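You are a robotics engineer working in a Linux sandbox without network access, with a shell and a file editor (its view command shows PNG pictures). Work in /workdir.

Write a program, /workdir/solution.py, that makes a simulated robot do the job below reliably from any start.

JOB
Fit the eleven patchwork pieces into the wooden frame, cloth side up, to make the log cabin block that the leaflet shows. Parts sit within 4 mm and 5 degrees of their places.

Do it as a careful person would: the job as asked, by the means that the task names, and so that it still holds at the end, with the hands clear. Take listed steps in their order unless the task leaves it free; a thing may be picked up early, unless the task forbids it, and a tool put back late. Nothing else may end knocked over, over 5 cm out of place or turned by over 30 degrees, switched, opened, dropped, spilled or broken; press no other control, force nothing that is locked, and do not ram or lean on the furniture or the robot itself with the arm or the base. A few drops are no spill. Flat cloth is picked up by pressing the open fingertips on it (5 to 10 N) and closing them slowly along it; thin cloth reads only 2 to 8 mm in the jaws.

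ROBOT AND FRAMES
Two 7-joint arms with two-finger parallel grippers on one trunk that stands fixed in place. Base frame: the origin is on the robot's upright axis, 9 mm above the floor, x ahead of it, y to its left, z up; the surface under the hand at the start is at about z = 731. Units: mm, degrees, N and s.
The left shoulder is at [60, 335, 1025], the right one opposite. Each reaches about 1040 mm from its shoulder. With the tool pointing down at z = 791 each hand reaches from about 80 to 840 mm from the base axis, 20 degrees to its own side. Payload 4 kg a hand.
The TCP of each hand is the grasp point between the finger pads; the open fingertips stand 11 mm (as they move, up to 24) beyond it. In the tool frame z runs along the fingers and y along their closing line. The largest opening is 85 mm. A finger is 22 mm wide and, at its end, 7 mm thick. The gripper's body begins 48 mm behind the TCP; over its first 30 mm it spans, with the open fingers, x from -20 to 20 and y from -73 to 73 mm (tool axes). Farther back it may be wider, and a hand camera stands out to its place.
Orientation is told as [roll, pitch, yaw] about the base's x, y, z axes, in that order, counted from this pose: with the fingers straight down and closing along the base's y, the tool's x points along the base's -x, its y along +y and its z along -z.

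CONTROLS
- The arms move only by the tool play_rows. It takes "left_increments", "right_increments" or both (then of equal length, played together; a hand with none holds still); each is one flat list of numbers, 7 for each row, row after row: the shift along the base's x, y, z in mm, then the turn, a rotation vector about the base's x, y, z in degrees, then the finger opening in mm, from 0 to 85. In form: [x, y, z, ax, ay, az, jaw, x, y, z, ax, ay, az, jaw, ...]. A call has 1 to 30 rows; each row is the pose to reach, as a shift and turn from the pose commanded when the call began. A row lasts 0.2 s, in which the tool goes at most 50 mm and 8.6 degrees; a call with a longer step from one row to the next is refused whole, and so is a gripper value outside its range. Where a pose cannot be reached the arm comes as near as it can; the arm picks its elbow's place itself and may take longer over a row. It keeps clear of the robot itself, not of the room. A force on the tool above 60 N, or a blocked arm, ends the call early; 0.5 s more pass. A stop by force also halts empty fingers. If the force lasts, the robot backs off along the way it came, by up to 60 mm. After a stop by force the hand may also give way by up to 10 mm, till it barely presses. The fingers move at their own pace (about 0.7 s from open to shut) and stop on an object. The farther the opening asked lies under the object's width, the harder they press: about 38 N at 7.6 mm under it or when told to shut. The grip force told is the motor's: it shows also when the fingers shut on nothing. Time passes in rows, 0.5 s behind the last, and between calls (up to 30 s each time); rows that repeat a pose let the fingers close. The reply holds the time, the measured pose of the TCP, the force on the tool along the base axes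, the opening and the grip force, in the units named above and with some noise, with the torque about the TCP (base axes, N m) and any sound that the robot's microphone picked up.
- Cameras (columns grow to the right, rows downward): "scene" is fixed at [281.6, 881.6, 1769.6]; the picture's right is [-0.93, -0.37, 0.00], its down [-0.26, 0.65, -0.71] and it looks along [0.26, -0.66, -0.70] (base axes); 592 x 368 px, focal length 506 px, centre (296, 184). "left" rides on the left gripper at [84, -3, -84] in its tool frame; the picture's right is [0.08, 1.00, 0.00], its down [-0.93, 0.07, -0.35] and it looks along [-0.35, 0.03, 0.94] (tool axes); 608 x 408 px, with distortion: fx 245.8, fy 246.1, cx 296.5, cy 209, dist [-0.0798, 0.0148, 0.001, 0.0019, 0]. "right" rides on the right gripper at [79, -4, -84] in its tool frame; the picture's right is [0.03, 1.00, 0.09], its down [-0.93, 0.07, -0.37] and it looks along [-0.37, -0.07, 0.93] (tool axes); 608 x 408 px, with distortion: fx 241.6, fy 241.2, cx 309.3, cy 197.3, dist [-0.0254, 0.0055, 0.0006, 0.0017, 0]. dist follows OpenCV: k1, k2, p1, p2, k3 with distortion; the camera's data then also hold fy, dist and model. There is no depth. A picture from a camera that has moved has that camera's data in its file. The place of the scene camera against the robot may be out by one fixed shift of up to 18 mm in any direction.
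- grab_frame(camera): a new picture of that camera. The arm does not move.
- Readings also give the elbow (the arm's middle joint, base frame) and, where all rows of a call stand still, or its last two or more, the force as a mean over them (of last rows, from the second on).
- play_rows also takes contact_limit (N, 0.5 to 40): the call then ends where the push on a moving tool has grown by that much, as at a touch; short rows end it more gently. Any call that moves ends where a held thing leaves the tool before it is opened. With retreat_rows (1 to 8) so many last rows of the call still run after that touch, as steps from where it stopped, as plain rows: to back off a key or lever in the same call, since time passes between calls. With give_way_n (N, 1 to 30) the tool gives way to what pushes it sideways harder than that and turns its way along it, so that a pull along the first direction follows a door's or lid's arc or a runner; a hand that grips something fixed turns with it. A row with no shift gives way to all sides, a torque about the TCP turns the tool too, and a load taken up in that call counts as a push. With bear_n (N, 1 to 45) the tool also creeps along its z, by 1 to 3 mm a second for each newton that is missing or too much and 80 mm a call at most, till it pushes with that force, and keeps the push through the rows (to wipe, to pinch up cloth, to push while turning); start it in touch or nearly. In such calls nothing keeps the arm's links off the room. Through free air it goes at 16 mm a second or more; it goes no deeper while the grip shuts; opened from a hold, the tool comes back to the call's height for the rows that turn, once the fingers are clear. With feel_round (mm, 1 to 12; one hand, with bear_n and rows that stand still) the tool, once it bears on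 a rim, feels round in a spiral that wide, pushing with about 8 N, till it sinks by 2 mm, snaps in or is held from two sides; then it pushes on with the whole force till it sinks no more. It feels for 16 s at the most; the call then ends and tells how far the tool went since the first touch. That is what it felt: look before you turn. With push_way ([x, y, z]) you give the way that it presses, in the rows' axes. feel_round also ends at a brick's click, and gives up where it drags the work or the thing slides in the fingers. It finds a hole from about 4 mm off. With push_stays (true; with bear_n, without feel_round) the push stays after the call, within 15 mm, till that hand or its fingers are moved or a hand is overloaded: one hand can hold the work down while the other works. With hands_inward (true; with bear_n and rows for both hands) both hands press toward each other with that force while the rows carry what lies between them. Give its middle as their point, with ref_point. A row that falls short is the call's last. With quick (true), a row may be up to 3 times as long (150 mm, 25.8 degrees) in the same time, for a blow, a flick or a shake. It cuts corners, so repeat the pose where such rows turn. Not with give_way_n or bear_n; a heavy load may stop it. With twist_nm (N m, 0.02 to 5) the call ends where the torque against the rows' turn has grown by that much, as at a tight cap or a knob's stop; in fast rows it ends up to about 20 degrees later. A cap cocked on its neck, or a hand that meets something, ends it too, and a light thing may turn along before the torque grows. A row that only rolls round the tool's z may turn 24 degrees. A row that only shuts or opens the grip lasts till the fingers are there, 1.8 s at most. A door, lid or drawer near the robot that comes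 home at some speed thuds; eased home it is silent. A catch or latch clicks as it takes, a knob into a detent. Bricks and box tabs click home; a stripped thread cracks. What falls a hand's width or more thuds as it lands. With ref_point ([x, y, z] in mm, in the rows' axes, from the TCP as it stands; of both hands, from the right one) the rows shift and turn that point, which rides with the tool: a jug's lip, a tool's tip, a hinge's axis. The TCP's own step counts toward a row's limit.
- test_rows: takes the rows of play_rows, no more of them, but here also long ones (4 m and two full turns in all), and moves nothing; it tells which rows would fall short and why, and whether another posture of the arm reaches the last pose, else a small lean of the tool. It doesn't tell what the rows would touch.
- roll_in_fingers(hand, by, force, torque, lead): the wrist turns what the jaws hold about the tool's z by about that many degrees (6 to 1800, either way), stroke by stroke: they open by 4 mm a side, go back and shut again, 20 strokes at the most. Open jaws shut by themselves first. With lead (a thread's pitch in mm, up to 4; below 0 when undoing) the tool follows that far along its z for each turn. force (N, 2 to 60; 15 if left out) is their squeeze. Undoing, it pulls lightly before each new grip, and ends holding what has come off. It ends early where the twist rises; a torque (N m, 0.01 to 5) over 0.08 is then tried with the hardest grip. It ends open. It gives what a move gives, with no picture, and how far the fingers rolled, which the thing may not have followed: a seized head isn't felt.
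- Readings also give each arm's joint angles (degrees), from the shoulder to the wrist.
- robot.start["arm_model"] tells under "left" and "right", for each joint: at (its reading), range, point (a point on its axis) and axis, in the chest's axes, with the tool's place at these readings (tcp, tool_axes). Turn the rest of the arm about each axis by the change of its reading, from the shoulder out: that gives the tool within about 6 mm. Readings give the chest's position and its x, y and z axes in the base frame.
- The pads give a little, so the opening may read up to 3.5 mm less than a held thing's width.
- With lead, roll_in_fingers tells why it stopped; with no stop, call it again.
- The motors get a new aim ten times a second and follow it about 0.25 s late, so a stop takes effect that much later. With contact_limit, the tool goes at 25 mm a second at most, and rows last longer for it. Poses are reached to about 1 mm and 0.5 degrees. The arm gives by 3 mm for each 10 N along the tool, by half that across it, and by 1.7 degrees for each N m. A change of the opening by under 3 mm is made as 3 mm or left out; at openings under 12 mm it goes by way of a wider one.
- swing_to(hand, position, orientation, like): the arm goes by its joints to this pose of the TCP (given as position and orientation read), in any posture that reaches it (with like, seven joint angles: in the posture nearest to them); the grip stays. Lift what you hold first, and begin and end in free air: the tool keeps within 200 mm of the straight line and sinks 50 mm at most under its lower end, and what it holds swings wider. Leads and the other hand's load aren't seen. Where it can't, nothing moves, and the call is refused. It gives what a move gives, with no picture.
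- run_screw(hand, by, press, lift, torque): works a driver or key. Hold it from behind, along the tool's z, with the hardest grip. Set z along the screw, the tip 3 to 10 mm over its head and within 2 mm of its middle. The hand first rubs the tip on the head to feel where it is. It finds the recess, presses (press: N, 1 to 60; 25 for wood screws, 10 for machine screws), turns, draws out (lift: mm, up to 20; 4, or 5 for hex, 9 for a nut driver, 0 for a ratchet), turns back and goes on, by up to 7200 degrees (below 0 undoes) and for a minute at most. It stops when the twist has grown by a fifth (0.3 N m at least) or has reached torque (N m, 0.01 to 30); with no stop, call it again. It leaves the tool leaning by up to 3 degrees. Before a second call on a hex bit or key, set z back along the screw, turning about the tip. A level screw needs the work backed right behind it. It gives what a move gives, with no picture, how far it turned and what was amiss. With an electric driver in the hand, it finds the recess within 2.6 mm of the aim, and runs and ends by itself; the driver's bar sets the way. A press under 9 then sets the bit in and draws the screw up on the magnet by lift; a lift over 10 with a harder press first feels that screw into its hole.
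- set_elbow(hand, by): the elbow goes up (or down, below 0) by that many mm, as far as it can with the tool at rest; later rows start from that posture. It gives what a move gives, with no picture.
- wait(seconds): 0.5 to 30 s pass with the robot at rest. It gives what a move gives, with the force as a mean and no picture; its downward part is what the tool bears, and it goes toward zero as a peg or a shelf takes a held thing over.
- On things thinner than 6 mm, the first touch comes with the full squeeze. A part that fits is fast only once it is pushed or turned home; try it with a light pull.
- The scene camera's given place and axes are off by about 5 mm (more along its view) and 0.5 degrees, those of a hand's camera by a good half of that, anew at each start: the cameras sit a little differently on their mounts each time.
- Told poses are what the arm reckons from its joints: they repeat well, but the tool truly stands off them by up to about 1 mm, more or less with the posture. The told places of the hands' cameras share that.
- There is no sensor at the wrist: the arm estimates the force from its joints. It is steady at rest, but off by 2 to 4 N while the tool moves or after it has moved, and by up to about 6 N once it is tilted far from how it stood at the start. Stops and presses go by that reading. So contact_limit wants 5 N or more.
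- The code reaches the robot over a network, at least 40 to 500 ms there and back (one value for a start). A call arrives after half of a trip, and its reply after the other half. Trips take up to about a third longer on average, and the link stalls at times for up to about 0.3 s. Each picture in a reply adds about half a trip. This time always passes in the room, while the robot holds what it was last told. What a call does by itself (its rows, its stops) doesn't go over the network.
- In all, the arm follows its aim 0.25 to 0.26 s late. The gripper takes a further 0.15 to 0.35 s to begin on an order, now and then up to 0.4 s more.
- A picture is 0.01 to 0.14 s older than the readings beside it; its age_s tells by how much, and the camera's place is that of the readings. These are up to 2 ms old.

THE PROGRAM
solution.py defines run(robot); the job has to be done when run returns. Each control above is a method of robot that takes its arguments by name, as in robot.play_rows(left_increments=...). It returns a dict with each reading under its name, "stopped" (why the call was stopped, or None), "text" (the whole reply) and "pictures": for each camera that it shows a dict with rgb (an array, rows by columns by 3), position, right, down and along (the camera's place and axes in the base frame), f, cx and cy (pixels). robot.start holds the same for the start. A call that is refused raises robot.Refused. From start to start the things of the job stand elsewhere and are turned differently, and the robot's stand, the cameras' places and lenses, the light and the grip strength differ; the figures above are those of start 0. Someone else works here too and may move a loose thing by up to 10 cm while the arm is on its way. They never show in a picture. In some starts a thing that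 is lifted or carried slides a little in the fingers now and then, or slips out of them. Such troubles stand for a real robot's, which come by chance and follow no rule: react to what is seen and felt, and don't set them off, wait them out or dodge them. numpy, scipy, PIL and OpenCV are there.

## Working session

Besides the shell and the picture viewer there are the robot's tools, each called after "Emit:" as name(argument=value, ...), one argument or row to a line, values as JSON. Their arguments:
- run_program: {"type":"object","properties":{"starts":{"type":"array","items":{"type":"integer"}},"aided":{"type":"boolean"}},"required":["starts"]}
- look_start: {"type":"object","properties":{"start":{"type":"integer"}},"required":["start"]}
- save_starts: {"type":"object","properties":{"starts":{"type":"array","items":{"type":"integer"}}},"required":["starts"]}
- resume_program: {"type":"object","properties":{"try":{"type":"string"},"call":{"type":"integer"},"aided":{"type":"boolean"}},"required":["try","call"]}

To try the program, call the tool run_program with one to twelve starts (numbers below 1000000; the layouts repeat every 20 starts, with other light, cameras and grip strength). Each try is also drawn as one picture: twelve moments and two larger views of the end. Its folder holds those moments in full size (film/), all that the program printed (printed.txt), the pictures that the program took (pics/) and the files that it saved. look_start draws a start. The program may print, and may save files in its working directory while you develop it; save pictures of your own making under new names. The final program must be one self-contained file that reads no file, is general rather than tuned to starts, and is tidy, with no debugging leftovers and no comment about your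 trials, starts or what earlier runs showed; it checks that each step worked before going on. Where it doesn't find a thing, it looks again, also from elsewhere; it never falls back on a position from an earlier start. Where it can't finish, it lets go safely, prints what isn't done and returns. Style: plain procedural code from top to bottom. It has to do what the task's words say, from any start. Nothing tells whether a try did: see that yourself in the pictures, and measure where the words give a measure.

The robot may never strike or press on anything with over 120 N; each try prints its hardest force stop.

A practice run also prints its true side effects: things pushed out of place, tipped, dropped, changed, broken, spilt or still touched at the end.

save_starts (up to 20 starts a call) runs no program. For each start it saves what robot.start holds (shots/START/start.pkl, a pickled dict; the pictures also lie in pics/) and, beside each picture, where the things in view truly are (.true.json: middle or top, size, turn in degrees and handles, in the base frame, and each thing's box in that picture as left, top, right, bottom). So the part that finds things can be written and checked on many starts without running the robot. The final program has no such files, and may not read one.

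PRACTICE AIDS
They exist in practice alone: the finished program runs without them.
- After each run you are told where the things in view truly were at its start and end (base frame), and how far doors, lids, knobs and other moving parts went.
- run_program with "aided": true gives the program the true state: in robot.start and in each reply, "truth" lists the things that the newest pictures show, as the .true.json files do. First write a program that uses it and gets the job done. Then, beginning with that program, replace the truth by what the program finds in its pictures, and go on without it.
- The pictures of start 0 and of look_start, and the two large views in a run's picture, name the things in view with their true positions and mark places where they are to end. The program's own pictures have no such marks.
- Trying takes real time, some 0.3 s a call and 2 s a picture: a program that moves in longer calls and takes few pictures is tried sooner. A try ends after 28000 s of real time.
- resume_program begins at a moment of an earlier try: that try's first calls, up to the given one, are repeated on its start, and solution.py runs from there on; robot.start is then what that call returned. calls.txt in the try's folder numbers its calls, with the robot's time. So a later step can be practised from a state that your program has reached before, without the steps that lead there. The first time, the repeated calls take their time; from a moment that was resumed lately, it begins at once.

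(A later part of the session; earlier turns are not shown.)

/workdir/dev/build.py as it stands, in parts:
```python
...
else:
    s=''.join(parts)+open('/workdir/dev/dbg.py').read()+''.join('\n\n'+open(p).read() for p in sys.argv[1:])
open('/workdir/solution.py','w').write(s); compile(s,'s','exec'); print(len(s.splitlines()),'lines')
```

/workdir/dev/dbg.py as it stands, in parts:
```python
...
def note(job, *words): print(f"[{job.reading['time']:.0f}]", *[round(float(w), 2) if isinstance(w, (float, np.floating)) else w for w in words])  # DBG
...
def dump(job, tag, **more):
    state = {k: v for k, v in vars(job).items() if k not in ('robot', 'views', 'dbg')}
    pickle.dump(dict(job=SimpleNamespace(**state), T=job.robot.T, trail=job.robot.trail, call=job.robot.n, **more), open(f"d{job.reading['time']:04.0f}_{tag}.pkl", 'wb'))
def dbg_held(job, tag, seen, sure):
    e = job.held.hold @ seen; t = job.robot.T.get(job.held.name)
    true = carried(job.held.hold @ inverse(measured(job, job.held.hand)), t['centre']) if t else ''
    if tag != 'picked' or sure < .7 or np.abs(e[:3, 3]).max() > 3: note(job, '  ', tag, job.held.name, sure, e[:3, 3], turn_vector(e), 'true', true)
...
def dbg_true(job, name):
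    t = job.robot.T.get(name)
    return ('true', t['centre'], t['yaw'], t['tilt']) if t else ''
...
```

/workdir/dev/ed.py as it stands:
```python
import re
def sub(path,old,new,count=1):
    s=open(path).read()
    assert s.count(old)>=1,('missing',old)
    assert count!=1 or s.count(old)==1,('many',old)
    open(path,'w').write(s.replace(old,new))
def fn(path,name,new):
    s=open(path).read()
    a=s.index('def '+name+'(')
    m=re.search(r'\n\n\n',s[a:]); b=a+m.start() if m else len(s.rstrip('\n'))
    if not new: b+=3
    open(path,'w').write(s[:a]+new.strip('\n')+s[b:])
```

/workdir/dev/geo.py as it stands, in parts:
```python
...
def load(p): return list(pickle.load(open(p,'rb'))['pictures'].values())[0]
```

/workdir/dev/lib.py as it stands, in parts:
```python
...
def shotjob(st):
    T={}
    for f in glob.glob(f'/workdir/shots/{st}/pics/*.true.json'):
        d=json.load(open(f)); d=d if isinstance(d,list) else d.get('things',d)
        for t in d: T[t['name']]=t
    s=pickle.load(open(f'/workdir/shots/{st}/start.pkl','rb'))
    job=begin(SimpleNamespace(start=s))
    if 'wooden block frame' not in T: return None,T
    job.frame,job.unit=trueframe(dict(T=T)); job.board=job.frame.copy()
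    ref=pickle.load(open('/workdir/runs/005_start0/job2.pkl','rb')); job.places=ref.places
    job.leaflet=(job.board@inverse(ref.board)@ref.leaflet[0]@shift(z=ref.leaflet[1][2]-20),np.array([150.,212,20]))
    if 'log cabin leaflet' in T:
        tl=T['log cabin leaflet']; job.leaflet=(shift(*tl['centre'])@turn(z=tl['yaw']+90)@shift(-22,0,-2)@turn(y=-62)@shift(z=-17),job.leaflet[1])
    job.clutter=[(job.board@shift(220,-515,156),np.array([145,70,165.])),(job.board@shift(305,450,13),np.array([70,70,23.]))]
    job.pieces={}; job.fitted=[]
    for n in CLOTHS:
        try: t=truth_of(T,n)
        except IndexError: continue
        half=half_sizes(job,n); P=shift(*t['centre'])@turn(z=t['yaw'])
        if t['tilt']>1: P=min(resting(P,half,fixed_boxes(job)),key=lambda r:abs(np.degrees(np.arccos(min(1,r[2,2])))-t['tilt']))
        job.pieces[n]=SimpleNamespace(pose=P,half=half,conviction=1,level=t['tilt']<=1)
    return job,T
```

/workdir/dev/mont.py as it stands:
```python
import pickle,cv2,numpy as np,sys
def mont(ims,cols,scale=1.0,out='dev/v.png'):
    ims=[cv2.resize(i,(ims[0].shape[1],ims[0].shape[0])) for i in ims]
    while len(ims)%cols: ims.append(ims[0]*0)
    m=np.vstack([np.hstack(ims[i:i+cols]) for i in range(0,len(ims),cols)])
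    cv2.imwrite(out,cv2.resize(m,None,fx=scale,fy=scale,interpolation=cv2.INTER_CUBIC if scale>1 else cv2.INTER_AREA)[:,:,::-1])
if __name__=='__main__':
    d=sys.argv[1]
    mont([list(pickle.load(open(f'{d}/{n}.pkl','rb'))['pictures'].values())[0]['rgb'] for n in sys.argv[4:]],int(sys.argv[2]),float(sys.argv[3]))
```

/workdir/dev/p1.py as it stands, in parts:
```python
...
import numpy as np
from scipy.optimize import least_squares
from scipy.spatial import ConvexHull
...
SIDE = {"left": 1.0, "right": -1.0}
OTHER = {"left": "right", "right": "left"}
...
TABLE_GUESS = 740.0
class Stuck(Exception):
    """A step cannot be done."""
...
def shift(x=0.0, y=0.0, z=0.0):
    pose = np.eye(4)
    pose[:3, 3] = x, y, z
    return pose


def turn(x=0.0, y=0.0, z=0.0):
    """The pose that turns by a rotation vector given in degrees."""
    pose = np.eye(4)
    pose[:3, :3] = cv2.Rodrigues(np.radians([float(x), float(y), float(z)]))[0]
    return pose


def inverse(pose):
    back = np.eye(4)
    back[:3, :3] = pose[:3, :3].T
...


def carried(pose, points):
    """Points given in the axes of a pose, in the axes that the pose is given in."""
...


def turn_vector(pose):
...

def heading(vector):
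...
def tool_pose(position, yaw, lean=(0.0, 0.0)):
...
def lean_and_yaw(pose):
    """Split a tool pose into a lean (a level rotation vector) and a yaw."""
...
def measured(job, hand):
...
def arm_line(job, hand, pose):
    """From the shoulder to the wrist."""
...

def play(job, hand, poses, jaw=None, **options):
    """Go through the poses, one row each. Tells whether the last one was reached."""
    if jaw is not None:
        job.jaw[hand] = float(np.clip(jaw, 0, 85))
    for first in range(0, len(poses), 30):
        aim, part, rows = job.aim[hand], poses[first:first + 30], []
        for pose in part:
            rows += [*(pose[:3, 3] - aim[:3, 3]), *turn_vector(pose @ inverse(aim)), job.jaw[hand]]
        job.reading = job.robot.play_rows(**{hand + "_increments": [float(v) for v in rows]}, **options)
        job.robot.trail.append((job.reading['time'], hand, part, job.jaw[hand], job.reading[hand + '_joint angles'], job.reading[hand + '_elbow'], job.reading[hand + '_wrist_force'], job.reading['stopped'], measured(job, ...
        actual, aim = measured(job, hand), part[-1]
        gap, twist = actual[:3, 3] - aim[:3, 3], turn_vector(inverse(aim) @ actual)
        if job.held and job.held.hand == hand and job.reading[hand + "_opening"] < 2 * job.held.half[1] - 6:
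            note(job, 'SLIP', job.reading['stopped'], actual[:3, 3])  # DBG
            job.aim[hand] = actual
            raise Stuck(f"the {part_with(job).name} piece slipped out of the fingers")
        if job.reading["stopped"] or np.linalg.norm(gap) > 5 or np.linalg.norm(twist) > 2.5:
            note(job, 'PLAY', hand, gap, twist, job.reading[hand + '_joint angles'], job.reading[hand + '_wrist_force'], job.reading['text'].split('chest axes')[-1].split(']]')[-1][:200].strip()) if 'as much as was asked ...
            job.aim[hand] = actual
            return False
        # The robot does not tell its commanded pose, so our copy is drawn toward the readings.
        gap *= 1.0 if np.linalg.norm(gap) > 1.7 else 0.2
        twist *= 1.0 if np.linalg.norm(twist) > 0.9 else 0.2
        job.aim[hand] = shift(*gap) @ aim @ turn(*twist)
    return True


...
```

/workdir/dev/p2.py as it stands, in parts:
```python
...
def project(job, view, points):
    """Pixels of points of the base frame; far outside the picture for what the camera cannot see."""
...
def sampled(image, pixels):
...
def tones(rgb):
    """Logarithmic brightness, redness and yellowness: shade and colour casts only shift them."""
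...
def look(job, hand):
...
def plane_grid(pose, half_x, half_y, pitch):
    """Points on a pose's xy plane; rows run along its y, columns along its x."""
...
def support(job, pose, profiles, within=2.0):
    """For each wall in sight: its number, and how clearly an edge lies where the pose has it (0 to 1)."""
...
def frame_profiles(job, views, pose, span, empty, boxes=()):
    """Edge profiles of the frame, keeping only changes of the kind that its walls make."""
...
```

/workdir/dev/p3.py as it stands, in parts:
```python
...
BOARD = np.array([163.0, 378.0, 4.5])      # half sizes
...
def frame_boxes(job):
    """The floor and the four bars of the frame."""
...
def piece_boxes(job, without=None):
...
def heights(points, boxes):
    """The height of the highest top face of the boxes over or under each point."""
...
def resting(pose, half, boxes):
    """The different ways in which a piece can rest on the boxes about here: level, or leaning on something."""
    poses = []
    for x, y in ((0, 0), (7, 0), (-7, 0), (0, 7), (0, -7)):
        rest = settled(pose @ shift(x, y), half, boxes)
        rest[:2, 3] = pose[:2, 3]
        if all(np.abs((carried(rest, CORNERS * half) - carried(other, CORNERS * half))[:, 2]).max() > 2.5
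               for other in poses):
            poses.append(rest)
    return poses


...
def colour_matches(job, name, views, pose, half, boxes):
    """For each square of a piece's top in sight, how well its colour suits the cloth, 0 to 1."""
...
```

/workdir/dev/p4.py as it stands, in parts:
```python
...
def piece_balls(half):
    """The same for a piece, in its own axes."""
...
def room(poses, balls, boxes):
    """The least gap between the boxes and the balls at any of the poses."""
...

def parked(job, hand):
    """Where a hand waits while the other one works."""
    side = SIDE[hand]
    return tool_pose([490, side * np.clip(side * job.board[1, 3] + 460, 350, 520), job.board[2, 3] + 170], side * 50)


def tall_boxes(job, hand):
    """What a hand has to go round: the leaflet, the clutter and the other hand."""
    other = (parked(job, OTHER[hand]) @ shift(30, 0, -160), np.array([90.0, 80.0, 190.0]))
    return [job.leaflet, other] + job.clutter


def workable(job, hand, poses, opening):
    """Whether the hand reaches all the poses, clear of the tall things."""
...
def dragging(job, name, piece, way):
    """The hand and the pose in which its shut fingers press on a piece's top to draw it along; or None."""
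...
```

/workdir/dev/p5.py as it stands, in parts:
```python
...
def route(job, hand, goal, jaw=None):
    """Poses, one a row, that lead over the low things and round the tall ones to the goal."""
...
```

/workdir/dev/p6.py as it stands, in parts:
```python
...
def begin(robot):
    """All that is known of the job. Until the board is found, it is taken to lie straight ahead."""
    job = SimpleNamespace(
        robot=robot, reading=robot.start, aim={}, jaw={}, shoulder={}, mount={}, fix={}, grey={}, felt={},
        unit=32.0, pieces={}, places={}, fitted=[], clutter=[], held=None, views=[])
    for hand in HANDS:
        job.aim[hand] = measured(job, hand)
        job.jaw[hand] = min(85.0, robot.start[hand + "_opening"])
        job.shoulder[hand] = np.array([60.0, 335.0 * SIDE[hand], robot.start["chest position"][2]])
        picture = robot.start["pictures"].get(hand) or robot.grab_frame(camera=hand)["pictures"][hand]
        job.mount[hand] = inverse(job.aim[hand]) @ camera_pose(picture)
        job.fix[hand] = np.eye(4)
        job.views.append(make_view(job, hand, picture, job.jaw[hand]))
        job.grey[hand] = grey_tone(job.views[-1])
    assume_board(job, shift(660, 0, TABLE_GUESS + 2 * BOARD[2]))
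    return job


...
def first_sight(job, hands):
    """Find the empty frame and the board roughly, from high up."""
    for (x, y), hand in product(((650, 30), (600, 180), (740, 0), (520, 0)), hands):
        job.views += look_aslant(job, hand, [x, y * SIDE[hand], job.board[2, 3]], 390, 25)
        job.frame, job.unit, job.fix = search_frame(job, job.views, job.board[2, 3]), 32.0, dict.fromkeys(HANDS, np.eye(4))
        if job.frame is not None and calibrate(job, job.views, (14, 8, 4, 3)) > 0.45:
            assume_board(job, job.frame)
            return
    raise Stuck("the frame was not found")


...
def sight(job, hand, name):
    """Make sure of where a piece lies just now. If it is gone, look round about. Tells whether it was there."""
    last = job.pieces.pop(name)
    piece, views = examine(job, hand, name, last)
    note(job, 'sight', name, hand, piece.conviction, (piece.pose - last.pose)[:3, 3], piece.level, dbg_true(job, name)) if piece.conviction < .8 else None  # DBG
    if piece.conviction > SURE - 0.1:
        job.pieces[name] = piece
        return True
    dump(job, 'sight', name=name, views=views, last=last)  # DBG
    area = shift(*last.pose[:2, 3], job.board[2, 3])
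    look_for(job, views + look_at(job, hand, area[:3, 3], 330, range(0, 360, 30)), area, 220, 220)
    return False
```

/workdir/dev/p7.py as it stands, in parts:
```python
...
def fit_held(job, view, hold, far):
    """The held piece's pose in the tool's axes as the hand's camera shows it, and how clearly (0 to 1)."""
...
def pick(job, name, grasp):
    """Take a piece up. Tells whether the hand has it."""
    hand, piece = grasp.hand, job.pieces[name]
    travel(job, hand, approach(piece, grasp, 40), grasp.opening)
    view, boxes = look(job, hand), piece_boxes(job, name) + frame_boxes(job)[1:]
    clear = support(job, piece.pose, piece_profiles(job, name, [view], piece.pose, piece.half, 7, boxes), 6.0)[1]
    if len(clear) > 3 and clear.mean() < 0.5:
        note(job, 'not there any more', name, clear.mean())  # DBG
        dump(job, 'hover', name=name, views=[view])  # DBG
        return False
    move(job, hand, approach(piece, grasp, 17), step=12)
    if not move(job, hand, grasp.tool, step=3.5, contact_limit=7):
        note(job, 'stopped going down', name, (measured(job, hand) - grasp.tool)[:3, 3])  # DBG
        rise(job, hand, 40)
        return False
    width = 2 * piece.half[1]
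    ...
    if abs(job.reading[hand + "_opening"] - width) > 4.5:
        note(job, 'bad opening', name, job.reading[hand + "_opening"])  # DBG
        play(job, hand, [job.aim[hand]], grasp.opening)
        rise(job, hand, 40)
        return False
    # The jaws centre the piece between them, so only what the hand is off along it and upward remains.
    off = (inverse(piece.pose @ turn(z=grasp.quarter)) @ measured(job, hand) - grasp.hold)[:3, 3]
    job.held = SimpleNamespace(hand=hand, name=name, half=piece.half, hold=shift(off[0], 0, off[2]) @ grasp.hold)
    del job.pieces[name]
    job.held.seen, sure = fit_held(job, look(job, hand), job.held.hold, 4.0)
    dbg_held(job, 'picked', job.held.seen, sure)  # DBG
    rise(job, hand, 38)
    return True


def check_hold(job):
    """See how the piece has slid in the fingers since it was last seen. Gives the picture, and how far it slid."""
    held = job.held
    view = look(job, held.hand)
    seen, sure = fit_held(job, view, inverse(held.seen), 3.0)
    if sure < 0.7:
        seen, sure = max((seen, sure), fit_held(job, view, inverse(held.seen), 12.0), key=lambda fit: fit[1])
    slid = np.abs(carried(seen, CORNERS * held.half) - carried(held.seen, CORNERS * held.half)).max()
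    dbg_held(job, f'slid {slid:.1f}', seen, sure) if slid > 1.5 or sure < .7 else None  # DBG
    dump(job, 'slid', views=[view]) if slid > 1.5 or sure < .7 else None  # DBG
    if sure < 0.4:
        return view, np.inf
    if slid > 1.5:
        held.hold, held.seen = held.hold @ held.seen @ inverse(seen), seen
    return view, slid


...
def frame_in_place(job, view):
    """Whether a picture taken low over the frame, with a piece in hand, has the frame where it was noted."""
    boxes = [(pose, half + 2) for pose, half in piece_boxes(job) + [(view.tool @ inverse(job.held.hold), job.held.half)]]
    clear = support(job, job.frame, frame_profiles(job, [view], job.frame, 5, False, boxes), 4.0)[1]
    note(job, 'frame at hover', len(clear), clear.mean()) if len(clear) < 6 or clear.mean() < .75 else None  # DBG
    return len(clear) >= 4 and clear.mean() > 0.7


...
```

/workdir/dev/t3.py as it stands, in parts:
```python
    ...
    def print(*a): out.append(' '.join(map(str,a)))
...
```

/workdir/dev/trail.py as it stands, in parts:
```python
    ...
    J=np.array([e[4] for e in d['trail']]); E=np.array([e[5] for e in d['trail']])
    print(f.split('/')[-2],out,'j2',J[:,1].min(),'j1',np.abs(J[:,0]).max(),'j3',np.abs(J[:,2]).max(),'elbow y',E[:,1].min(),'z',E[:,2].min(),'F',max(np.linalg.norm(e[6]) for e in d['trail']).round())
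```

```bash
cd /workdir && export OMP_NUM_THREADS=1 && cat > dev/e.py <<'E'
from ed import *
sub('dev/p1.py','''def play(job, hand, poses, jaw=None, **options):''','''def arm_chain(job, hand, angles):
    """The tool's pose, and each joint's axis and a point on it, at these joint angles."""
    model, pose, axes, points = job.robot.start["arm_model"][hand], shift(*job.reading["chest position"]), [], []
    for angle, at, point, axis in zip(angles, model["at"], np.array(model["point"]), np.array(model["axis"])):
        axes.append(pose[:3, :3] @ axis)
        points.append(carried(pose, point))
        pose = pose @ shift(*point) @ turn(*axis * (angle - at)) @ shift(*-point)
    tool = shift(*model["tcp"])
    tool[:3, :3] = np.transpose(model["tool_axes"])
    return pose @ tool, np.array(axes), np.array(points)


def elbow_track(job, hand, poses):
    """Where the elbow will be as the tool goes through the poses: the arm moves its joints as little as it can."""
    angles = np.array(job.reading[hand + "_joint angles"], float)
    for pose in poses:
        for _ in range(2):
            tool, axes, points = arm_chain(job, hand, angles)
            rates = np.vstack([np.radians(np.cross(axes, tool[:3, 3] - points).T), axes.T])
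            angles += np.linalg.pinv(rates) @ [*(pose - tool)[:3, 3], *turn_vector(pose @ inverse(tool))]
        yield points[3]


def play(job, hand, poses, jaw=None, **options):''')
fn('dev/p4.py','parked','''
def parked(job, hand):
    """Where a hand waits while the other one works."""
    _, y, z = carried(job.board, [490 - job.board[0, 3], SIDE[hand] * (job.leeway - 160), 170])
    return tool_pose([490, y, z], 180)
''')
fn('dev/p4.py','tall_boxes','''
def tall_boxes(job, hand):
    """What a hand has to keep out of: the leaflet, the other hand, the clutter and the unseen room at both sides."""
    other = (parked(job, OTHER[hand]) @ shift(30, 0, -160), np.array([90.0, 80.0, 190.0]))
    sides = [(job.board @ shift(y=side * (job.leeway + 900)), np.full(3, 900.0)) for side in (1, -1)]
    return [job.leaflet, other] + job.clutter + sides
''')
fn('dev/p5.py','go','''
def rows_with_elbow_in(job, hand, poses):
    """How many of the poses can be gone through before the elbow swings out toward the unseen room."""
    for count, (pose, elbow) in enumerate(zip(poses, elbow_track(job, hand, poses))):
        outward = SIDE[hand] * turn(z=heading(arm_line(job, hand, pose)))[:3, 1]
        wide = SIDE[hand] * carried(inverse(job.board), elbow)[1] > job.leeway - 95
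        if wide and (elbow - job.shoulder[hand]) @ outward > 35:
            return count
    return len(poses)


def tuck_elbow(job, hand):
    """Raise the elbow to its highest place, where it stands out least."""
    line, upper_arm = arm_line(job, hand, job.aim[hand]), job.reading[hand + "_elbow"] - job.shoulder[hand]
    line /= np.linalg.norm(line)
    spoke = upper_arm - (upper_arm @ line) * line
    lacking = np.linalg.norm(spoke) * np.hypot(*line[:2]) - spoke[2]
    if lacking > 1:
        before = job.reading[hand + "_elbow"]  # DBG
        job.reading = job.robot.set_elbow(hand=hand, by=float(lacking + 10))
        note(job, 'tuck', hand, lacking, before, job.reading[hand + "_elbow"], (job.reading[hand + "_elbow"] - job.shoulder[hand]) @ turn(z=heading(line))[:3, 1], (measured(job, hand) - job.aim[hand])[:3, 3], job.reading['text'].split('chest axes')[-1].split(']]')[-1][:200].strip())  # DBG


def go(job, hand, goal, jaw=None):
    """Take a hand to a pose in free air, with a second try if it merely falls short."""
    for _ in range(2):
        poses, arrived, least = route(job, hand, goal, jaw), True, 0
        while poses and arrived:
            count = max(least, rows_with_elbow_in(job, hand, poses))
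            arrived, poses, least = play(job, hand, poses[:count], jaw), poses[count:], 1
            if poses and arrived:
                tuck_elbow(job, hand)
        if arrived:
            return
        if job.reading["stopped"]:
            break
    raise Stuck(f"the {hand} hand did not arrive ({job.reading['stopped'] or 'it fell short'})")
''')
sub('dev/p6.py','''    assume_board(job, shift(660, 0, TABLE_GUESS + 2 * BOARD[2]))''','''    assume_board(job, shift(660, 0, TABLE_GUESS + 2 * BOARD[2]), 110)''')
fn('dev/p6.py','assume_board','''
def assume_board(job, pose, beyond):
    """Take the board to lie here. The arms keep within so far beyond its ends, and off where the leaflet may stand."""
    job.board, job.leeway = pose, BOARD[1] + beyond
    job.leaflet = (pose @ shift(BOARD[0] + 10) @ turn(y=-62) @ shift(150, 0, -20), np.array([160.0, 290.0, 20.0]))
''')
sub('dev/p6.py','''assume_board(job, job.frame)''','''assume_board(job, job.frame, 200)''')
sub('dev/p3.py','''    poses = []
    for x, y in ((0, 0), (7, 0), (-7, 0), (0, 7), (0, -7)):''','''    poses = [shift(*pose[:2, 3], heights(pose[None, :3, 3], boxes)[0] + half[2]) @ turn(z=heading(pose[:3, 0]))]
    for x, y in ((0, 0), (7, 0), (-7, 0), (0, 7), (0, -7)):''')
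sub('dev/p6.py','''    last = job.pieces.pop(name)
''','''    last = job.pieces[name]
''')
sub('dev/p6.py','''    area = shift(*last.pose[:2, 3], job.board[2, 3])
''','''    del job.pieces[name]
    area = shift(*last.pose[:2, 3], job.board[2, 3])
''')
sub('dev/p7.py','''    if len(clear) > 3 and clear.mean() < 0.5:
        note(job, 'not there any more', name, clear.mean())  # DBG''','''    matches = colour_matches(job, name, [view], piece.pose, piece.half, boxes)
    if (len(clear) > 3 and clear.mean() < 0.5) or min(matches, default=1) < 0.2:
        note(job, 'not there any more', name, clear.mean(), np.array(matches), dbg_true(job, name))  # DBG''')
sub('dev/p7.py','''    job.held.seen, sure = fit_held(job, look(job, hand), job.held.hold, 4.0)
    dbg_held(job, 'picked', job.held.seen, sure)  # DBG
''','''    job.held.view = look(job, hand)
    job.held.seen, sure = fit_held(job, job.held.view, job.held.hold, 4.0)
    job.held.truth, job.held.hold0 = job.robot.T.get(name), job.held.hold  # DBG
''')
sub('dev/p7.py','''    dbg_held(job, f'slid {slid:.1f}', seen, sure) if slid > 1.5 or sure < .7 else None  # DBG
    dump(job, 'slid', views=[view]) if slid > 1.5 or sure < .7 else None  # DBG
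''','''    dump(job, 'held', views=[view])  # DBG
''')
sub('dev/p7.py','''    note(job, 'frame at hover', len(clear), clear.mean()) if len(clear) < 6 or clear.mean() < .75 else None  # DBG
''','')
sub('dev/dbg.py','trail=job.robot.trail,',"trail=job.robot.trail if tag == 'end' else None,")
sub('dev/lib.py','job.board=job.frame.copy()','job.board=job.frame.copy(); job.leeway=578.')
sub('dev/trail.py',"'elbow y',E[:,1].min()","'elbow y',carried(inverse(job.board),E)[:,1].min().round()")
E
PYTHONPATH=dev python3 dev/e.py; python3 dev/build.py
```

```text
1899 lines
```

Emit:
run_program(
  starts=[7,8],
  aided=true,
)

```text
start 7: the program ran to its end; ended at 984 s after 372 calls; force stops 0; side effects: none; picture: runs/015_start7/film.png
truly, at the start (base frame, mm): red patchwork square middle [510.0, 118.0, 762.0], turned 34.0 degrees; cream patchwork square middle [526.0, 288.0, 762.0], turned -104.0 degrees; yellow patchwork strip middle [741.0, -116.0, 762.0], turned -22.0 degrees; green patchwork strip middle [813.0, 379.0, 762.0], turned 4.0 degrees; teal patchwork strip middle [728.0, 217.0, 762.0], turned -172.0 degrees; pink patchwork strip middle [848.0, -204.0, 759.0], turned 86.0 degrees; white patchwork strip middle [646.0, 353.0, 762.0], turned 4.0 degrees; blue patchwork strip middle [538.0, -179.0, 762.0], turned 90.0 degrees; purple patchwork strip middle [697.0, -194.0, 762.0], turned -37.0 degrees; orange patchwork strip middle [825.0, 459.0, 758.0], turned 151.0 degrees; beige patchwork strip middle [654.0, -325.0, 760.0], turned 163.0 degrees; wooden block frame middle [669.0, 68.0, 761.0], turned -89.0 degrees; red-edged project board middle [669.0, 68.0, 749.0], turned -89.0 degrees
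truly, at the end (base frame, mm): red patchwork square middle [510.0, 118.0, 762.0], turned 34.0 degrees; cream patchwork square middle [526.0, 288.0, 762.0], turned -104.0 degrees; yellow patchwork strip middle [741.0, -116.0, 762.0], turned -22.0 degrees; green patchwork strip middle [813.0, 379.0, 762.0], turned 4.0 degrees; teal patchwork strip middle [720.0, 302.0, 762.0], turned -171.0 degrees; pink patchwork strip middle [861.0, -188.0, 753.0], turned 94.0 degrees; white patchwork strip middle [618.0, 65.0, 767.0], turned -89.0 degrees; blue patchwork strip middle [664.0, 146.0, 767.0], turned 1.0 degrees; purple patchwork strip middle [745.0, 84.0, 767.0], turned 92.0 degrees; orange patchwork strip middle [684.0, -13.0, 767.0], turned 1.0 degrees; beige patchwork strip middle [587.0, 64.0, 767.0], turned 91.0 degrees; orange thread reel middle [450.0, 840.0, 764.0], turned -72.0 degrees; pattern binder middle [910.0, -428.0, 914.0], turned -85.0 degrees; case middle [669.0, 832.0, 772.0], turned -65.0 degrees
.4 -350.    28.9]
[223] indirect orange grasp None slide None
Trouble: the orange piece cannot be reached
[231] indirect orange grasp ('left', -10, 14) slide None
[245] set aside orange [-170.7  321.2   24.1]
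[251] tuck left 15.62 [327.0, 539.0, 1274.0] [342.0, 501.9, 1285.8] 42.59 [0.2 0.3 0.3] 
[501] indirect pink grasp None slide ('left', 146, array([ 17.9, -19.9]))
[523] PLAY left [-0.8  0.6 -6.4] [-0.5 -0.1 -0.1] [35.2, 82.7, 3.0, 23.2, -4.1, 21.3, 60.1] [0.0, -0.5, -2.4] 
[533] indirect pink grasp None slide ('left', 3, array([-31.4,  -1.1]))
[558] PLAY left [ -6.4  -0.6 -11.6] [-1.2 -0.5 -0.1] [37.5, 76.6, 4.6, 37.9, -4.9, 13.7, 53.3] [0.2, 0.7, -1.5] 
[569] indirect pink grasp None slide ('right', 146, array([-0.7, 26.7]))
[583] PLAY right [-1.2  2.4 -6.7] [-0.1 -0.   0.1] [11.4, 75.0, 11.2, 20.1, -10.8, 69.2, -95.8] [-0.9, 2.2, -0.2] 
[587] indirect pink grasp None slide ('right', 3, array([-31.4,  -0.9]))
[652] indirect pink grasp None slide ('right', 3, array([-31.4,  -0.7]))
[678] sight pink right 0.02 [-13.5 -48.7  -0. ] True ('true', [856.0, -195.0, 753.0], 91.0, 0)
[685] indirect pink grasp None slide ('right', 146, array([-0.6, 26.7]))
[698] PLAY right [-1.7 -0.8 -5.9] [0.1 0.  0.1] [11.3, 75.3, -2.1, 19.6, 2.7, 68.1, -100.8] [-1.4, 1.2, 0.6] 
[702] indirect pink grasp None slide ('right', 4, array([-31.4,  -0.8]))
[726] sight pink right 0.02 [-14.9   3.3   2.1] False ('true', [853.0, -169.0, 753.0], 91.0, 0)
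[780] indirect pink grasp None slide ('right', 147, array([ 19.3, -18.5]))
[793] PLAY right [-1.7  1.2 -5.9] [-0.   0.  -0.1] [5.2, 77.9, -35.7, 18.8, 36.2, 67.8, 74.9] [-0.7, 1.2, -1.1] 
[797] indirect pink grasp None slide ('left', 4, array([-31.4,   0. ]))
[822] PLAY left [ -5.5   0.3 -12.5] [-1.2 -0.5 -0.2] [35.8, 75.2, 5.9, 37.8, -8.0, 19.4, 59.9] [0.0, -0.8, -1.9] 
[832] indirect pink grasp None slide ('right', 4, array([-31.4,  -0.7]))
[859] sight pink right 0.01 [-12.4 -29.8  -0. ] True ('true', [856.0, -188.0, 753.0], 91.0, 0)
[866] indirect pink grasp None slide ('left', 4, array([-31.4,  -0.5]))
[932] indirect pink grasp None slide ('left', 4, array([-31.4,  -0.6]))
[955] PLAY left [ 1.4 -1.1  6.2] [-0.   0.3  0.1] [34.0, 83.4, 5.5, 19.4, -7.8, 32.2, 58.5] [-3.1, -0.1, 3.5] 
[959] PLAY left [-3.   0.  -4.3] [-0.6 -0.2 -0.1] [36.1, 74.5, 5.4, 36.9, -7.1, 24.0, 57.5] [-2.0, 0.5, -1.6] 
[974] sight pink right 0.23 [-3.2  3.4  0.5] False ('true', [861.0, -188.0, 753.0], 94.0, 0)
Not fitted: pink, teal, green, yellow, cream, red

start 8: the program ran to its end; ended at 627 s after 360 calls; force stops 0; side effects: none; picture: runs/015_start8/film.png
truly, at the start (base frame, mm): red patchwork square middle [486.0, 233.0, 753.0], turned -51.0 degrees; cream patchwork square middle [482.0, 31.0, 753.0], turned -44.0 degrees; yellow patchwork strip middle [642.0, -130.0, 753.0], turned -126.0 degrees; green patchwork strip middle [771.0, 364.0, 753.0], turned 34.0 degrees; teal patchwork strip middle [784.0, 207.0, 753.0], turned 96.0 degrees; pink patchwork strip middle [721.0, -159.0, 753.0], turned 161.0 degrees; white patchwork strip middle [506.0, -174.0, 753.0], turned 35.0 degrees; blue patchwork strip middle [661.0, 272.0, 753.0], turned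 -168.0 degrees; purple patchwork strip middle [664.0, -228.0, 753.0], turned -17.0 degrees; orange patchwork strip middle [655.0, 362.0, 753.0], turned 22.0 degrees; beige patchwork strip middle [697.0, -289.0, 753.0], turned -15.0 degrees; wooden block frame middle [643.0, 67.0, 752.0], turned -91.0 degrees; red-edged project board middle [643.0, 67.0, 740.0], turned -91.0 degrees; pattern binder middle [824.0, -450.0, 889.0], turned -88.0 degrees
truly, at the end (base frame, mm): red patchwork square middle [656.0, 82.0, 758.0], turned -91.0 degrees; cream patchwork square middle [656.0, 50.0, 758.0], turned -1.0 degrees; yellow patchwork strip middle [625.0, 66.0, 758.0], turned -91.0 degrees; green patchwork strip middle [644.0, 114.0, 758.0], turned -1.0 degrees; teal patchwork strip middle [690.0, 82.0, 758.0], turned 89.0 degrees; pink patchwork strip middle [655.0, 19.0, 758.0], turned 179.0 degrees; white patchwork strip middle [595.0, 69.0, 758.0], turned 89.0 degrees; blue patchwork strip middle [643.0, 145.0, 758.0], turned 179.0 degrees; purple patchwork strip middle [720.0, 81.0, 758.0], turned -91.0 degrees; orange patchwork strip middle [655.0, -11.0, 758.0], turned -1.0 degrees; beige patchwork strip middle [564.0, 69.0, 758.0], turned -91.0 degrees; pattern binder middle [824.0, -450.0, 889.0], turned -88.0 degrees
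[2] tuck right 45.23 [278.9, -434.0, 1368.9] [228.1, -344.1, 1409.9] -52.81 [0.1 0.1 0.2] 
[84] bearings 0.8 30.77 [642.8  67.8 744.8] missing [] ('binder out by', -2)
[131] confirm beige 0.35 0.58 [-0.   0.7 -0.  -0.1] [-0.5  0.6  0.7  0.   0.4 -0.7]
[145] stopped going down orange [ 0.1 -1.1  7.8]
[152] sight orange left 0.0 [-5.2  7.6  0. ] True ('true', [573.0, 372.0, 753.0], 22.0, 0)
[477] no push for yellow
[485] confirm yellow 0.16 0.31 [-1.3  1.3 -0.   0.2] [ -1.6 -12.8   0.7   0.   -0.6  -0.5]
[502] corrected yellow [ -0.9 -12.2  -0.   -0. ]
[525] sight cream right 0.73 [-0.3  0.4 -0. ] True ('true', [482.0, 31.0, 753.0], -44.0, 0)
[534] SLIP stopped in row 6 (right hand): the held thing left the tool; the commanded pose is now the measured one [585.7  52.  816.3]
Trouble: the cream piece slipped out of the fingers
[542] sight cream right 0.01 [  6.1 -20.1   0. ] True ('true', [570.0, 47.0, 773.0], -50.0, 0)
[581] confirm cream 0.16 0.88 [ 2.5  1.2 -0.   0.1] [ 1.4  2.3  0.7  0.  -0.3 -1. ]
All eleven pieces are fitted.
```

```bash
cd /workdir && export OMP_NUM_THREADS=1; head -8 runs/015_start7/printed.txt | cut -c1-200; python3 dev/trail.py 015; ls runs/015_start7 | tr '\n' ' '; cat > dev/t7.py <<'E'
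from lib import *
d=pickle.load(open(sorted(glob.glob('runs/015_start7/d*held.pkl'))[0],'rb')); job=d['job']
for n in ('pink','orange'):
    p=job.pieces[n]; print(n,p.pose[:3,3],p.pose[2,:3],p.conviction)
print([(carried(inverse(job.board),c[0][:3,3]),c[1]) for c in job.clutter])
p=job.pieces['pink']
print('leaflet',room([p.pose],piece_balls(p.half),[job.leaflet]))
for a in range(0,360,45):
    way=turn(z=heading(p.pose[:3,0])+a)[:3,0]; r=dragging(job,'pink',p,way*27); print(a,way,r and (r[0],lean_and_yaw(r[1])), [round(room([shift(*way*k)@p.pose],piece_balls(p.half),frame_boxes(job)[1:]+piece_boxes(job,'pink')+[job.leaflet]+job.clutter)) for k in (0,15,30,45)])
E
python3 dev/t7.py
```

```text
[2] tuck left 48.22 [241.1, 463.1, 1381.0] [186.0, 371.9, 1424.0] 59.23 [-0.1 -0.2  0.1] 
[106] bearings 0.82 31.43 [668.5  67.3 753.4] missing [] ('binder out by', -7)
[128] indirect beige grasp ('right', 0, 0) slide None
[133] tuck right 12.37 [317.0, -419.0, 1345.9] [315.0, -386.0, 1353.9] -47.3 [0.  0.  0.1] 
[137] tuck right 14.02 [341.9, -418.9, 1323.8] [340.1, -385.0, 1334.0] -48.92 [0.2 0.  0.1] 
[148] set aside beige [ -37.4 -350.    28.9]
[223] indirect orange grasp None slide None
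Trouble: the orange piece cannot be reached
015_start7 [('binder', [(54, 576), (54, 579), (54, 609)]), ('leaflet', [(37, 702), (47, 714), (47, 717)])] j2 23.7 j1 41.3 j3 54.4 elbow y -481.0 z 1060.0 F 9.0
015_start8 [('binder', [(51, 96), (52, 100), (68, 101)]), ('leaflet', [(26, 379), (34, 378), (38, 381)])] j2 24.2 j1 61.8 j3 37.0 elbow y -466.0 z 1122.9 F 6.0
calls.txt d0184_held.pkl d0280_held.pkl d0283_held.pkl d0348_held.pkl d0404_held.pkl d0460_held.pkl d0678_sight.pkl d0726_sight.pkl d0859_sight.pkl d0974_sight.pkl d0984_end.pkl film film.png pics printed.txt solution.py pink [ 846.75 -203.8   759.68] [-0.02  0.43  0.9 ] 0.8538390514970611
orange [824.51 458.59 757.4 ] [0.01 0.47 0.89] 0.8477534378912773
[(array([ 250.01, -585.  ,  165.96]), array([162., 127., 175.]))]
leaflet 49.82787133213799
0 [0.05 1.   0.  ] ('right', (array([  2.62, -15.78]), np.float64(-93.07911568508487))) [50, 35, 20, 5]
45 [-0.67  0.74  0.  ] None [50, 39, 31, 28]
90 [-1.    0.05  0.  ] None [50, 44, 29, 14]
135 [-0.74 -0.67  0.  ] None [50, 48, 38, 27]
180 [-0.05 -1.    0.  ] ('left', (array([-27.61, -40.48]), np.float64(86.92088431491514))) [50, 59, 59, 59]
225 [ 0.67 -0.74  0.  ] ('left', (array([-29.86, -43.79]), np.float64(86.92088431491514))) [50, 60, 71, 82]
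270 [ 1.   -0.05  0.  ] ('left', (array([-29.3 , -42.96]), np.float64(86.92088431491514))) [50, 50, 50, 51]
315 [0.74 0.67 0.  ] ('right', (array([  3.11, -18.74]), np.float64(-93.07911568508487))) [50, 39, 29, 18]
```

```bash
cd /workdir && export OMP_NUM_THREADS=1; cat > dev/t8.py <<'E'
from lib import *
def print_of(job, view, hold, spots):
    "the cloth's print at spots of the held piece"
    pixels = project(job, SimpleNamespace(**{**vars(view), "told": hold @ job.mount[view.hand]}), spots)
    return pixels
ims=[]
for f in sorted(glob.glob(f'runs/{sys.argv[1]}*/d*held.pkl')):
    d=pickle.load(open(f,'rb')); job=d['job']; h=job.held; v0,v1=h.view,d['views'][0]; t0,t1=h.truth,d['T'].get(h.name)
    tr=[carried(h.hold0@inverse(v.tool),t['centre']) for v,t in ((v0,t0),(v1,t1))]
    P1=v1.tool@inverse(h.hold0)
    def fine(v):
        l=tones(v.rgb)[...,0]; return cv2.GaussianBlur(l,(0,0),1.0)-cv2.GaussianBlur(l,(0,0),4)
    g=plane_grid(shift(z=h.half[2]),h.half[0]-3,h.half[1]-3,1.0); px=print_of(job,v0,h.hold0,g)
    ok=(px[...,1]>3)&(px[...,1]<385)&(px[...,0]>3)&(px[...,0]<600)
    a,b=sampled(fine(v0),px)[ok],sampled(fine(v1),px)[ok]
    print(f[5:],h.name,'true0',tr[0].round(1),'d',(tr[1]-tr[0]).round(1),'tilt',t1['tilt'],round(np.degrees(np.arccos(P1[2,2]))),'ncc',round(np.corrcoef(a,b)[0,1],2))
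    if np.corrcoef(a,b)[0,1]<.9: ims+=[v.rgb[:,200:420].astype(np.uint8) for v in (v0,v1)]
mont(ims[:16],8)
for st in range(20): print(np.round(pickle.load(open(f'shots/{st}/start.pkl','rb'))['pictures']['scene']['position'][:2]),end='')
E
python3 dev/t8.py 015
```

```text
015_start7/d0184_held.pkl beige true0 [-0.9  0.2  0.3] d [ 0.2 -0.  -0.4] tilt 4 4 ncc 0.93
015_start7/d0280_held.pkl orange true0 [ 0.1 -0.3  0.4] d [ 0.2  0.1 -3.9] tilt 1 2 ncc 0.26
015_start7/d0283_held.pkl orange true0 [ 0.1 -0.3  0.4] d [-0.2  0.3 -3.8] tilt 2 4 ncc 0.26
015_start7/d0348_held.pkl purple true0 [ 0.2 -0.5  0.7] d [ 0.4 -0.1 -0.6] tilt 5 4 ncc 0.85
015_start7/d0404_held.pkl blue true0 [0.1 0.3 0.8] d [-0.1  0.  -0. ] tilt 5 5 ncc 0.98
015_start7/d0460_held.pkl white true0 [-0.8  0.6  0. ] d [ 0.2 -0.5  0.3] tilt 5 5 ncc 0.83
015_start8/d0109_held.pkl beige true0 [ 0.  -1.2  0.2] d [0.5 0.8 0.1] tilt 4 4 ncc 0.91
015_start8/d0170_held.pkl orange true0 [ 0.  -0.1  0.2] d [ 0.2  0.6 -0.1] tilt 2 2 ncc 0.85
015_start8/d0216_held.pkl purple true0 [0.1 0.2 0.5] d [-0.5 -0.1 -0.8] tilt 3 2 ncc 0.8
015_start8/d0258_held.pkl blue true0 [0.7 0.1 0.7] d [ 0.2  0.8 -0.4] tilt 5 5 ncc 0.99
015_start8/d0304_held.pkl white true0 [0.2 0.1 0.5] d [ 0.3 -0.4 -0.6] tilt 5 5 ncc 0.72
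015_start8/d0341_held.pkl pink true0 [-0.7  0.6  0.1] d [ 0.4  0.2 -4.1] tilt 6 6 ncc 0.23
015_start8/d0343_held.pkl pink true0 [-0.7  0.6  0.1] d [ 1.   0.2 -3.7] tilt 7 6 ncc -0.29
015_start8/d0385_held.pkl teal true0 [0.5 0.4 0.5] d [-0.5 -0.5 -0. ] tilt 6 6 ncc 0.91
015_start8/d0423_held.pkl green true0 [0.6 0.7 0.4] d [-0.8 -0.7  0. ] tilt 8 8 ncc 0.93
015_start8/d0469_held.pkl yellow true0 [-0.4 -0.2  0.2] d [ 0.   0.6 -2.6] tilt 8 8 ncc 0.04
015_start8/d0558_held.pkl cream true0 [-1.1  0.3  0.5] d [ 0.9 -0.  -1.8] tilt 13 14 ncc 0.3
015_start8/d0601_held.pkl red true0 [-0.2 -0.1  0.4] d [0.2 0.  0.2] tilt 19 19 ncc 0.74
[282. 882.][ 131. 1336.][395. 565.][364. -24.][330. 665.][104. 711.][370. 989.][221. 757.][400. 342.][ 197. 1161.][-16. 630.][313.   6.][-422. 1500.][-146. 1098.][ 32. 438.][291.  21.][144. 647.][444.  85.][ 60. 697.][104. 874.]
```

View /workdir/dev/v.png

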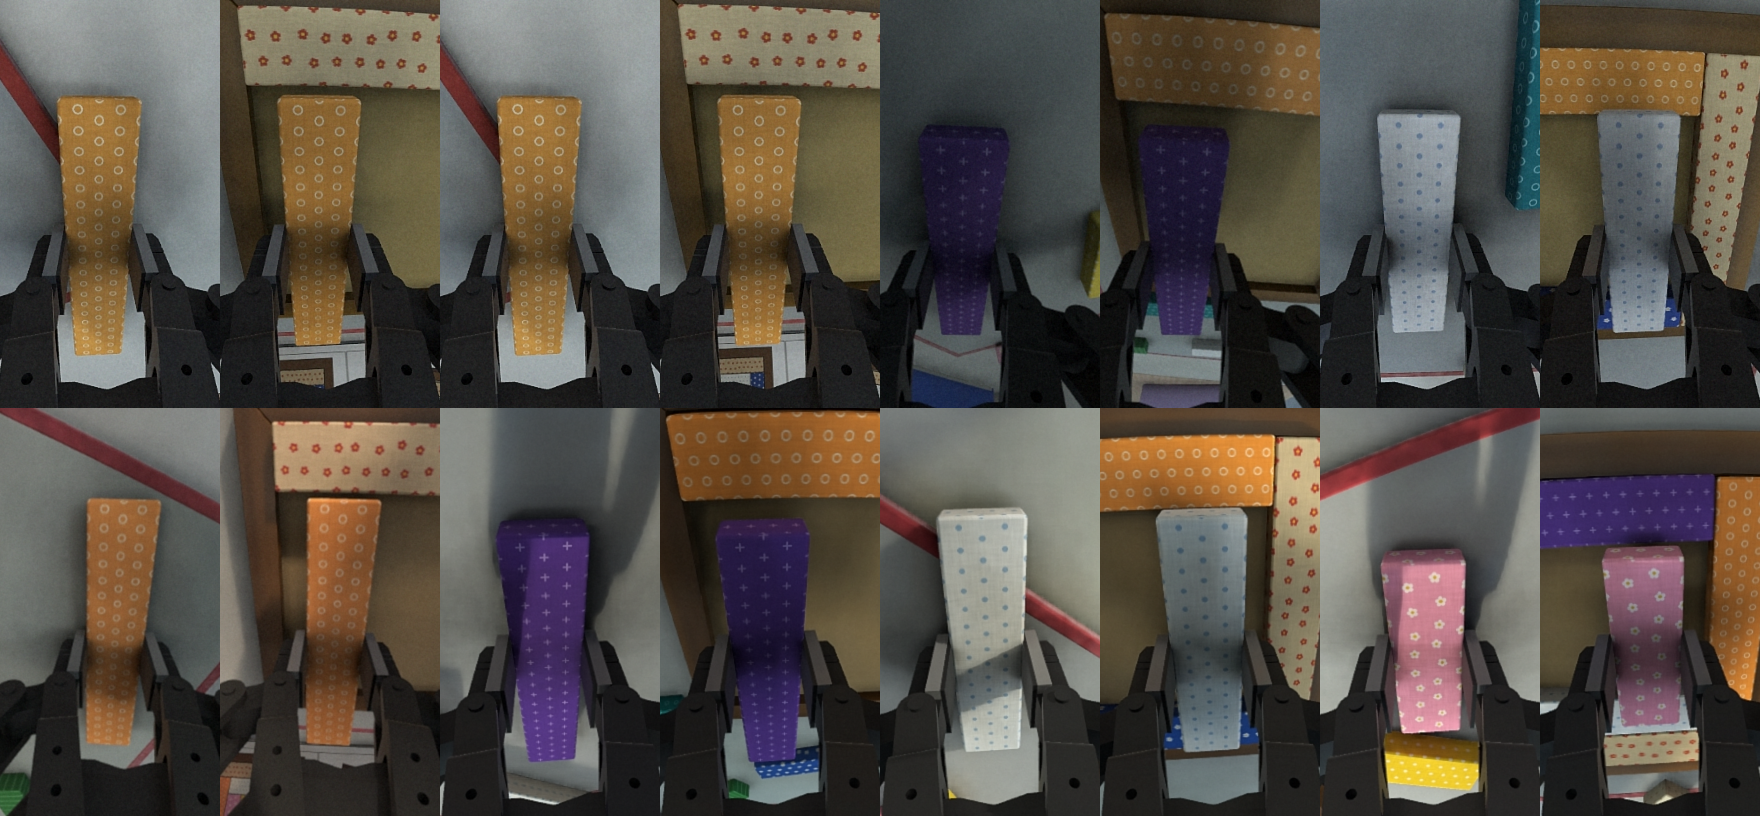

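```bash
cd /workdir && export OMP_NUM_THREADS=1; cat > dev/e.py <<'E'
from ed import *
fn('dev/p7.py','fit_held','''
def fine_print(view):
    """The small marks in a picture, without its light and shade."""
    light = tones(view.rgb)[..., 0]
    marks = cv2.GaussianBlur(light, (0, 0), 1.2) - cv2.GaussianBlur(light, (0, 0), 3.5)
    return marks / np.sqrt(cv2.GaussianBlur(marks ** 2, (0, 0), 6.0) + 1e-4)


def slide_in_fingers(job, view):
    """How the held piece has slid since it was gripped, in its own axes, and how well its print matches then."""
    held = job.held
    eye = SimpleNamespace(**{**vars(view), "told": held.first_hold @ job.mount[held.hand]})
    spots = plane_grid(shift(z=held.half[2]), *held.half[:2] - 2.5, 1.2).reshape(-1, 3)
    pixels = project(job, eye, spots)
    spots = spots[((pixels > 12) & (pixels < np.array(view.rgb.shape[1::-1]) - 25)).all(1)]
    before, now = sampled(fine_print(held.view), project(job, eye, spots)), fine_print(view)

    def slid(step):
        return shift(*step[:3]) @ turn(y=np.degrees(step[3] / (held.half[0] + 20)))

    def match(step):
        likeness = np.corrcoef(before, sampled(now, project(job, eye, carried(slid(step), spots))))[0, 1]
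        return likeness - np.abs(step) @ [0.02, 0.02, 0.005, 0.02]

    steps = [np.array([x, 0, z, tip]) for x, z, tip in product(range(-3, 4), range(-9, 2), range(-4, 5))]
    tries = [minimize(lambda step: -match(step), step, method="Nelder-Mead",
                      options={"initial_simplex": step + 0.5 * np.eye(5, 4), "xatol": 0.05, "fatol": 0.002})
             for step in sorted(steps, key=match)[-4:]]
    best = min(tries, key=lambda found: found.fun)
    return slid(best.x), -best.fun
''')
sub('dev/p1.py','import least_squares','import least_squares, minimize')
sub('dev/p7.py','''        likeness = np.corrcoef(before, sampled(now, project(job, eye, carried(slid(step), spots))))[0, 1]
        return likeness - np''','''        after = sampled(now, project(job, eye, carried(slid(step), spots)))
        return np.corrcoef(before, after)[0, 1] - np''')
E
PYTHONPATH=dev python3 dev/e.py; cat > dev/t8.py <<'E'
from lib import *
for f in sorted(glob.glob(f'runs/{sys.argv[1]}*/d*held.pkl')):
    d=pickle.load(open(f,'rb')); job=d['job']; h=job.held; v0,v1=h.view,d['views'][0]; t0,t1=h.truth,d['T'].get(h.name)
    if hasattr(h,'hold0'): h.first_hold=h.hold0
    tr=[carried(h.first_hold@inverse(v.tool),t['centre']) for v,t in ((v0,t0),(v1,t1))]
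    t=time.time(); S,m=slide_in_fingers(job,v1); t=time.time()-t
    P1=v1.tool@inverse(h.first_hold)@S; h.hold=inverse(S)@h.first_hold
    boxes = [(pose, half + 2) for pose, half in piece_boxes(job) + [(P1, h.half)]]
    pr=frame_profiles(job, [v1], job.frame, 5, False, boxes); clear = support(job, job.frame, pr, 4.0)[1]
    print(f[9:-9],h.name,'d',(tr[1]-tr[0]).round(1),'tilt',t1['tilt'],round(np.degrees(np.arccos(P1[2,2])),1),'est',S[:3,3].round(1),turn_vector(S)[1].round(1),round(m,2),f'{t:.1f}s','frame',len(clear),clear.mean().round(2),(clear>.3).mean().round(2))
E
python3 dev/t8.py 015
```

```text
start7/d0184 beige d [ 0.2 -0.  -0.4] tilt 4 3.7 est [0. 0. 0.] 0.0 0.9 0.2s frame 32 0.97 1.0
start7/d0280 orange d [ 0.2  0.1 -3.9] tilt 1 0.5 est [ 0.1 -0.  -4. ] 2.0 0.73 0.2s frame 17 0.99 1.0
start7/d0283 orange d [-0.2  0.3 -3.8] tilt 2 1.6 est [ 0.   0.  -3.9] 2.3 0.73 0.2s frame 17 0.96 1.0
start7/d0348 purple d [ 0.4 -0.1 -0.6] tilt 5 4.5 est [0. 0. 0.] 0.0 0.83 0.2s frame 18 0.97 1.0
start7/d0404 blue d [-0.1  0.  -0. ] tilt 5 4.7 est [0. 0. 0.] 0.0 0.96 0.2s frame 25 0.99 1.0
start7/d0460 white d [ 0.2 -0.5  0.3] tilt 5 4.7 est [0. 0. 0.] 0.0 0.89 0.2s frame 30 0.99 1.0
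start8/d0109 beige d [0.5 0.8 0.1] tilt 4 4.2 est [0. 0. 0.] 0.0 0.9 0.2s frame 27 1.0 1.0
start8/d0170 orange d [ 0.2  0.6 -0.1] tilt 2 2.0 est [0. 0. 0.] 0.0 0.88 0.2s frame 14 0.96 1.0
start8/d0216 purple d [-0.5 -0.1 -0.8] tilt 3 2.4 est [0. 0. 0.] 0.0 0.84 0.2s frame 14 0.97 1.0
start8/d0258 blue d [ 0.2  0.8 -0.4] tilt 5 4.7 est [0. 0. 0.] 0.0 0.98 0.2s frame 28 0.78 0.79
start8/d0304 white d [ 0.3 -0.4 -0.6] tilt 5 5.0 est [0. 0. 0.] 0.0 0.83 0.2s frame 16 0.99 1.0
start8/d0341 pink d [ 0.4  0.2 -4.1] tilt 6 5.7 est [-0.   0.  -4.2] -0.0 0.74 0.2s frame 30 0.98 1.0
start8/d0343 pink d [ 1.   0.2 -3.7] tilt 7 6.4 est [-0.   0.  -4.1] -0.0 0.76 0.2s frame 30 0.99 1.0
start8/d0385 teal d [-0.5 -0.5 -0. ] tilt 6 5.7 est [0. 0. 0.] 0.0 0.92 0.2s frame 20 0.92 1.0
start8/d0423 green d [-0.8 -0.7  0. ] tilt 8 7.6 est [0. 0. 0.] 0.0 0.94 0.1s frame 29 0.98 1.0
start8/d0469 yellow d [ 0.   0.6 -2.6] tilt 8 7.7 est [-0.  -0.  -2.8] -0.0 0.63 0.1s frame 20 0.97 1.0
start8/d0558 cream d [ 0.9 -0.  -1.8] tilt 13 13.8 est [ 0.   0.  -1.4] 0.2 0.54 0.1s frame 28 0.98 1.0
start8/d0601 red d [0.2 0.  0.2] tilt 19 19.2 est [ 0.  -0.   0.1] 0.0 0.79 0.1s frame 18 0.97 1.0
```

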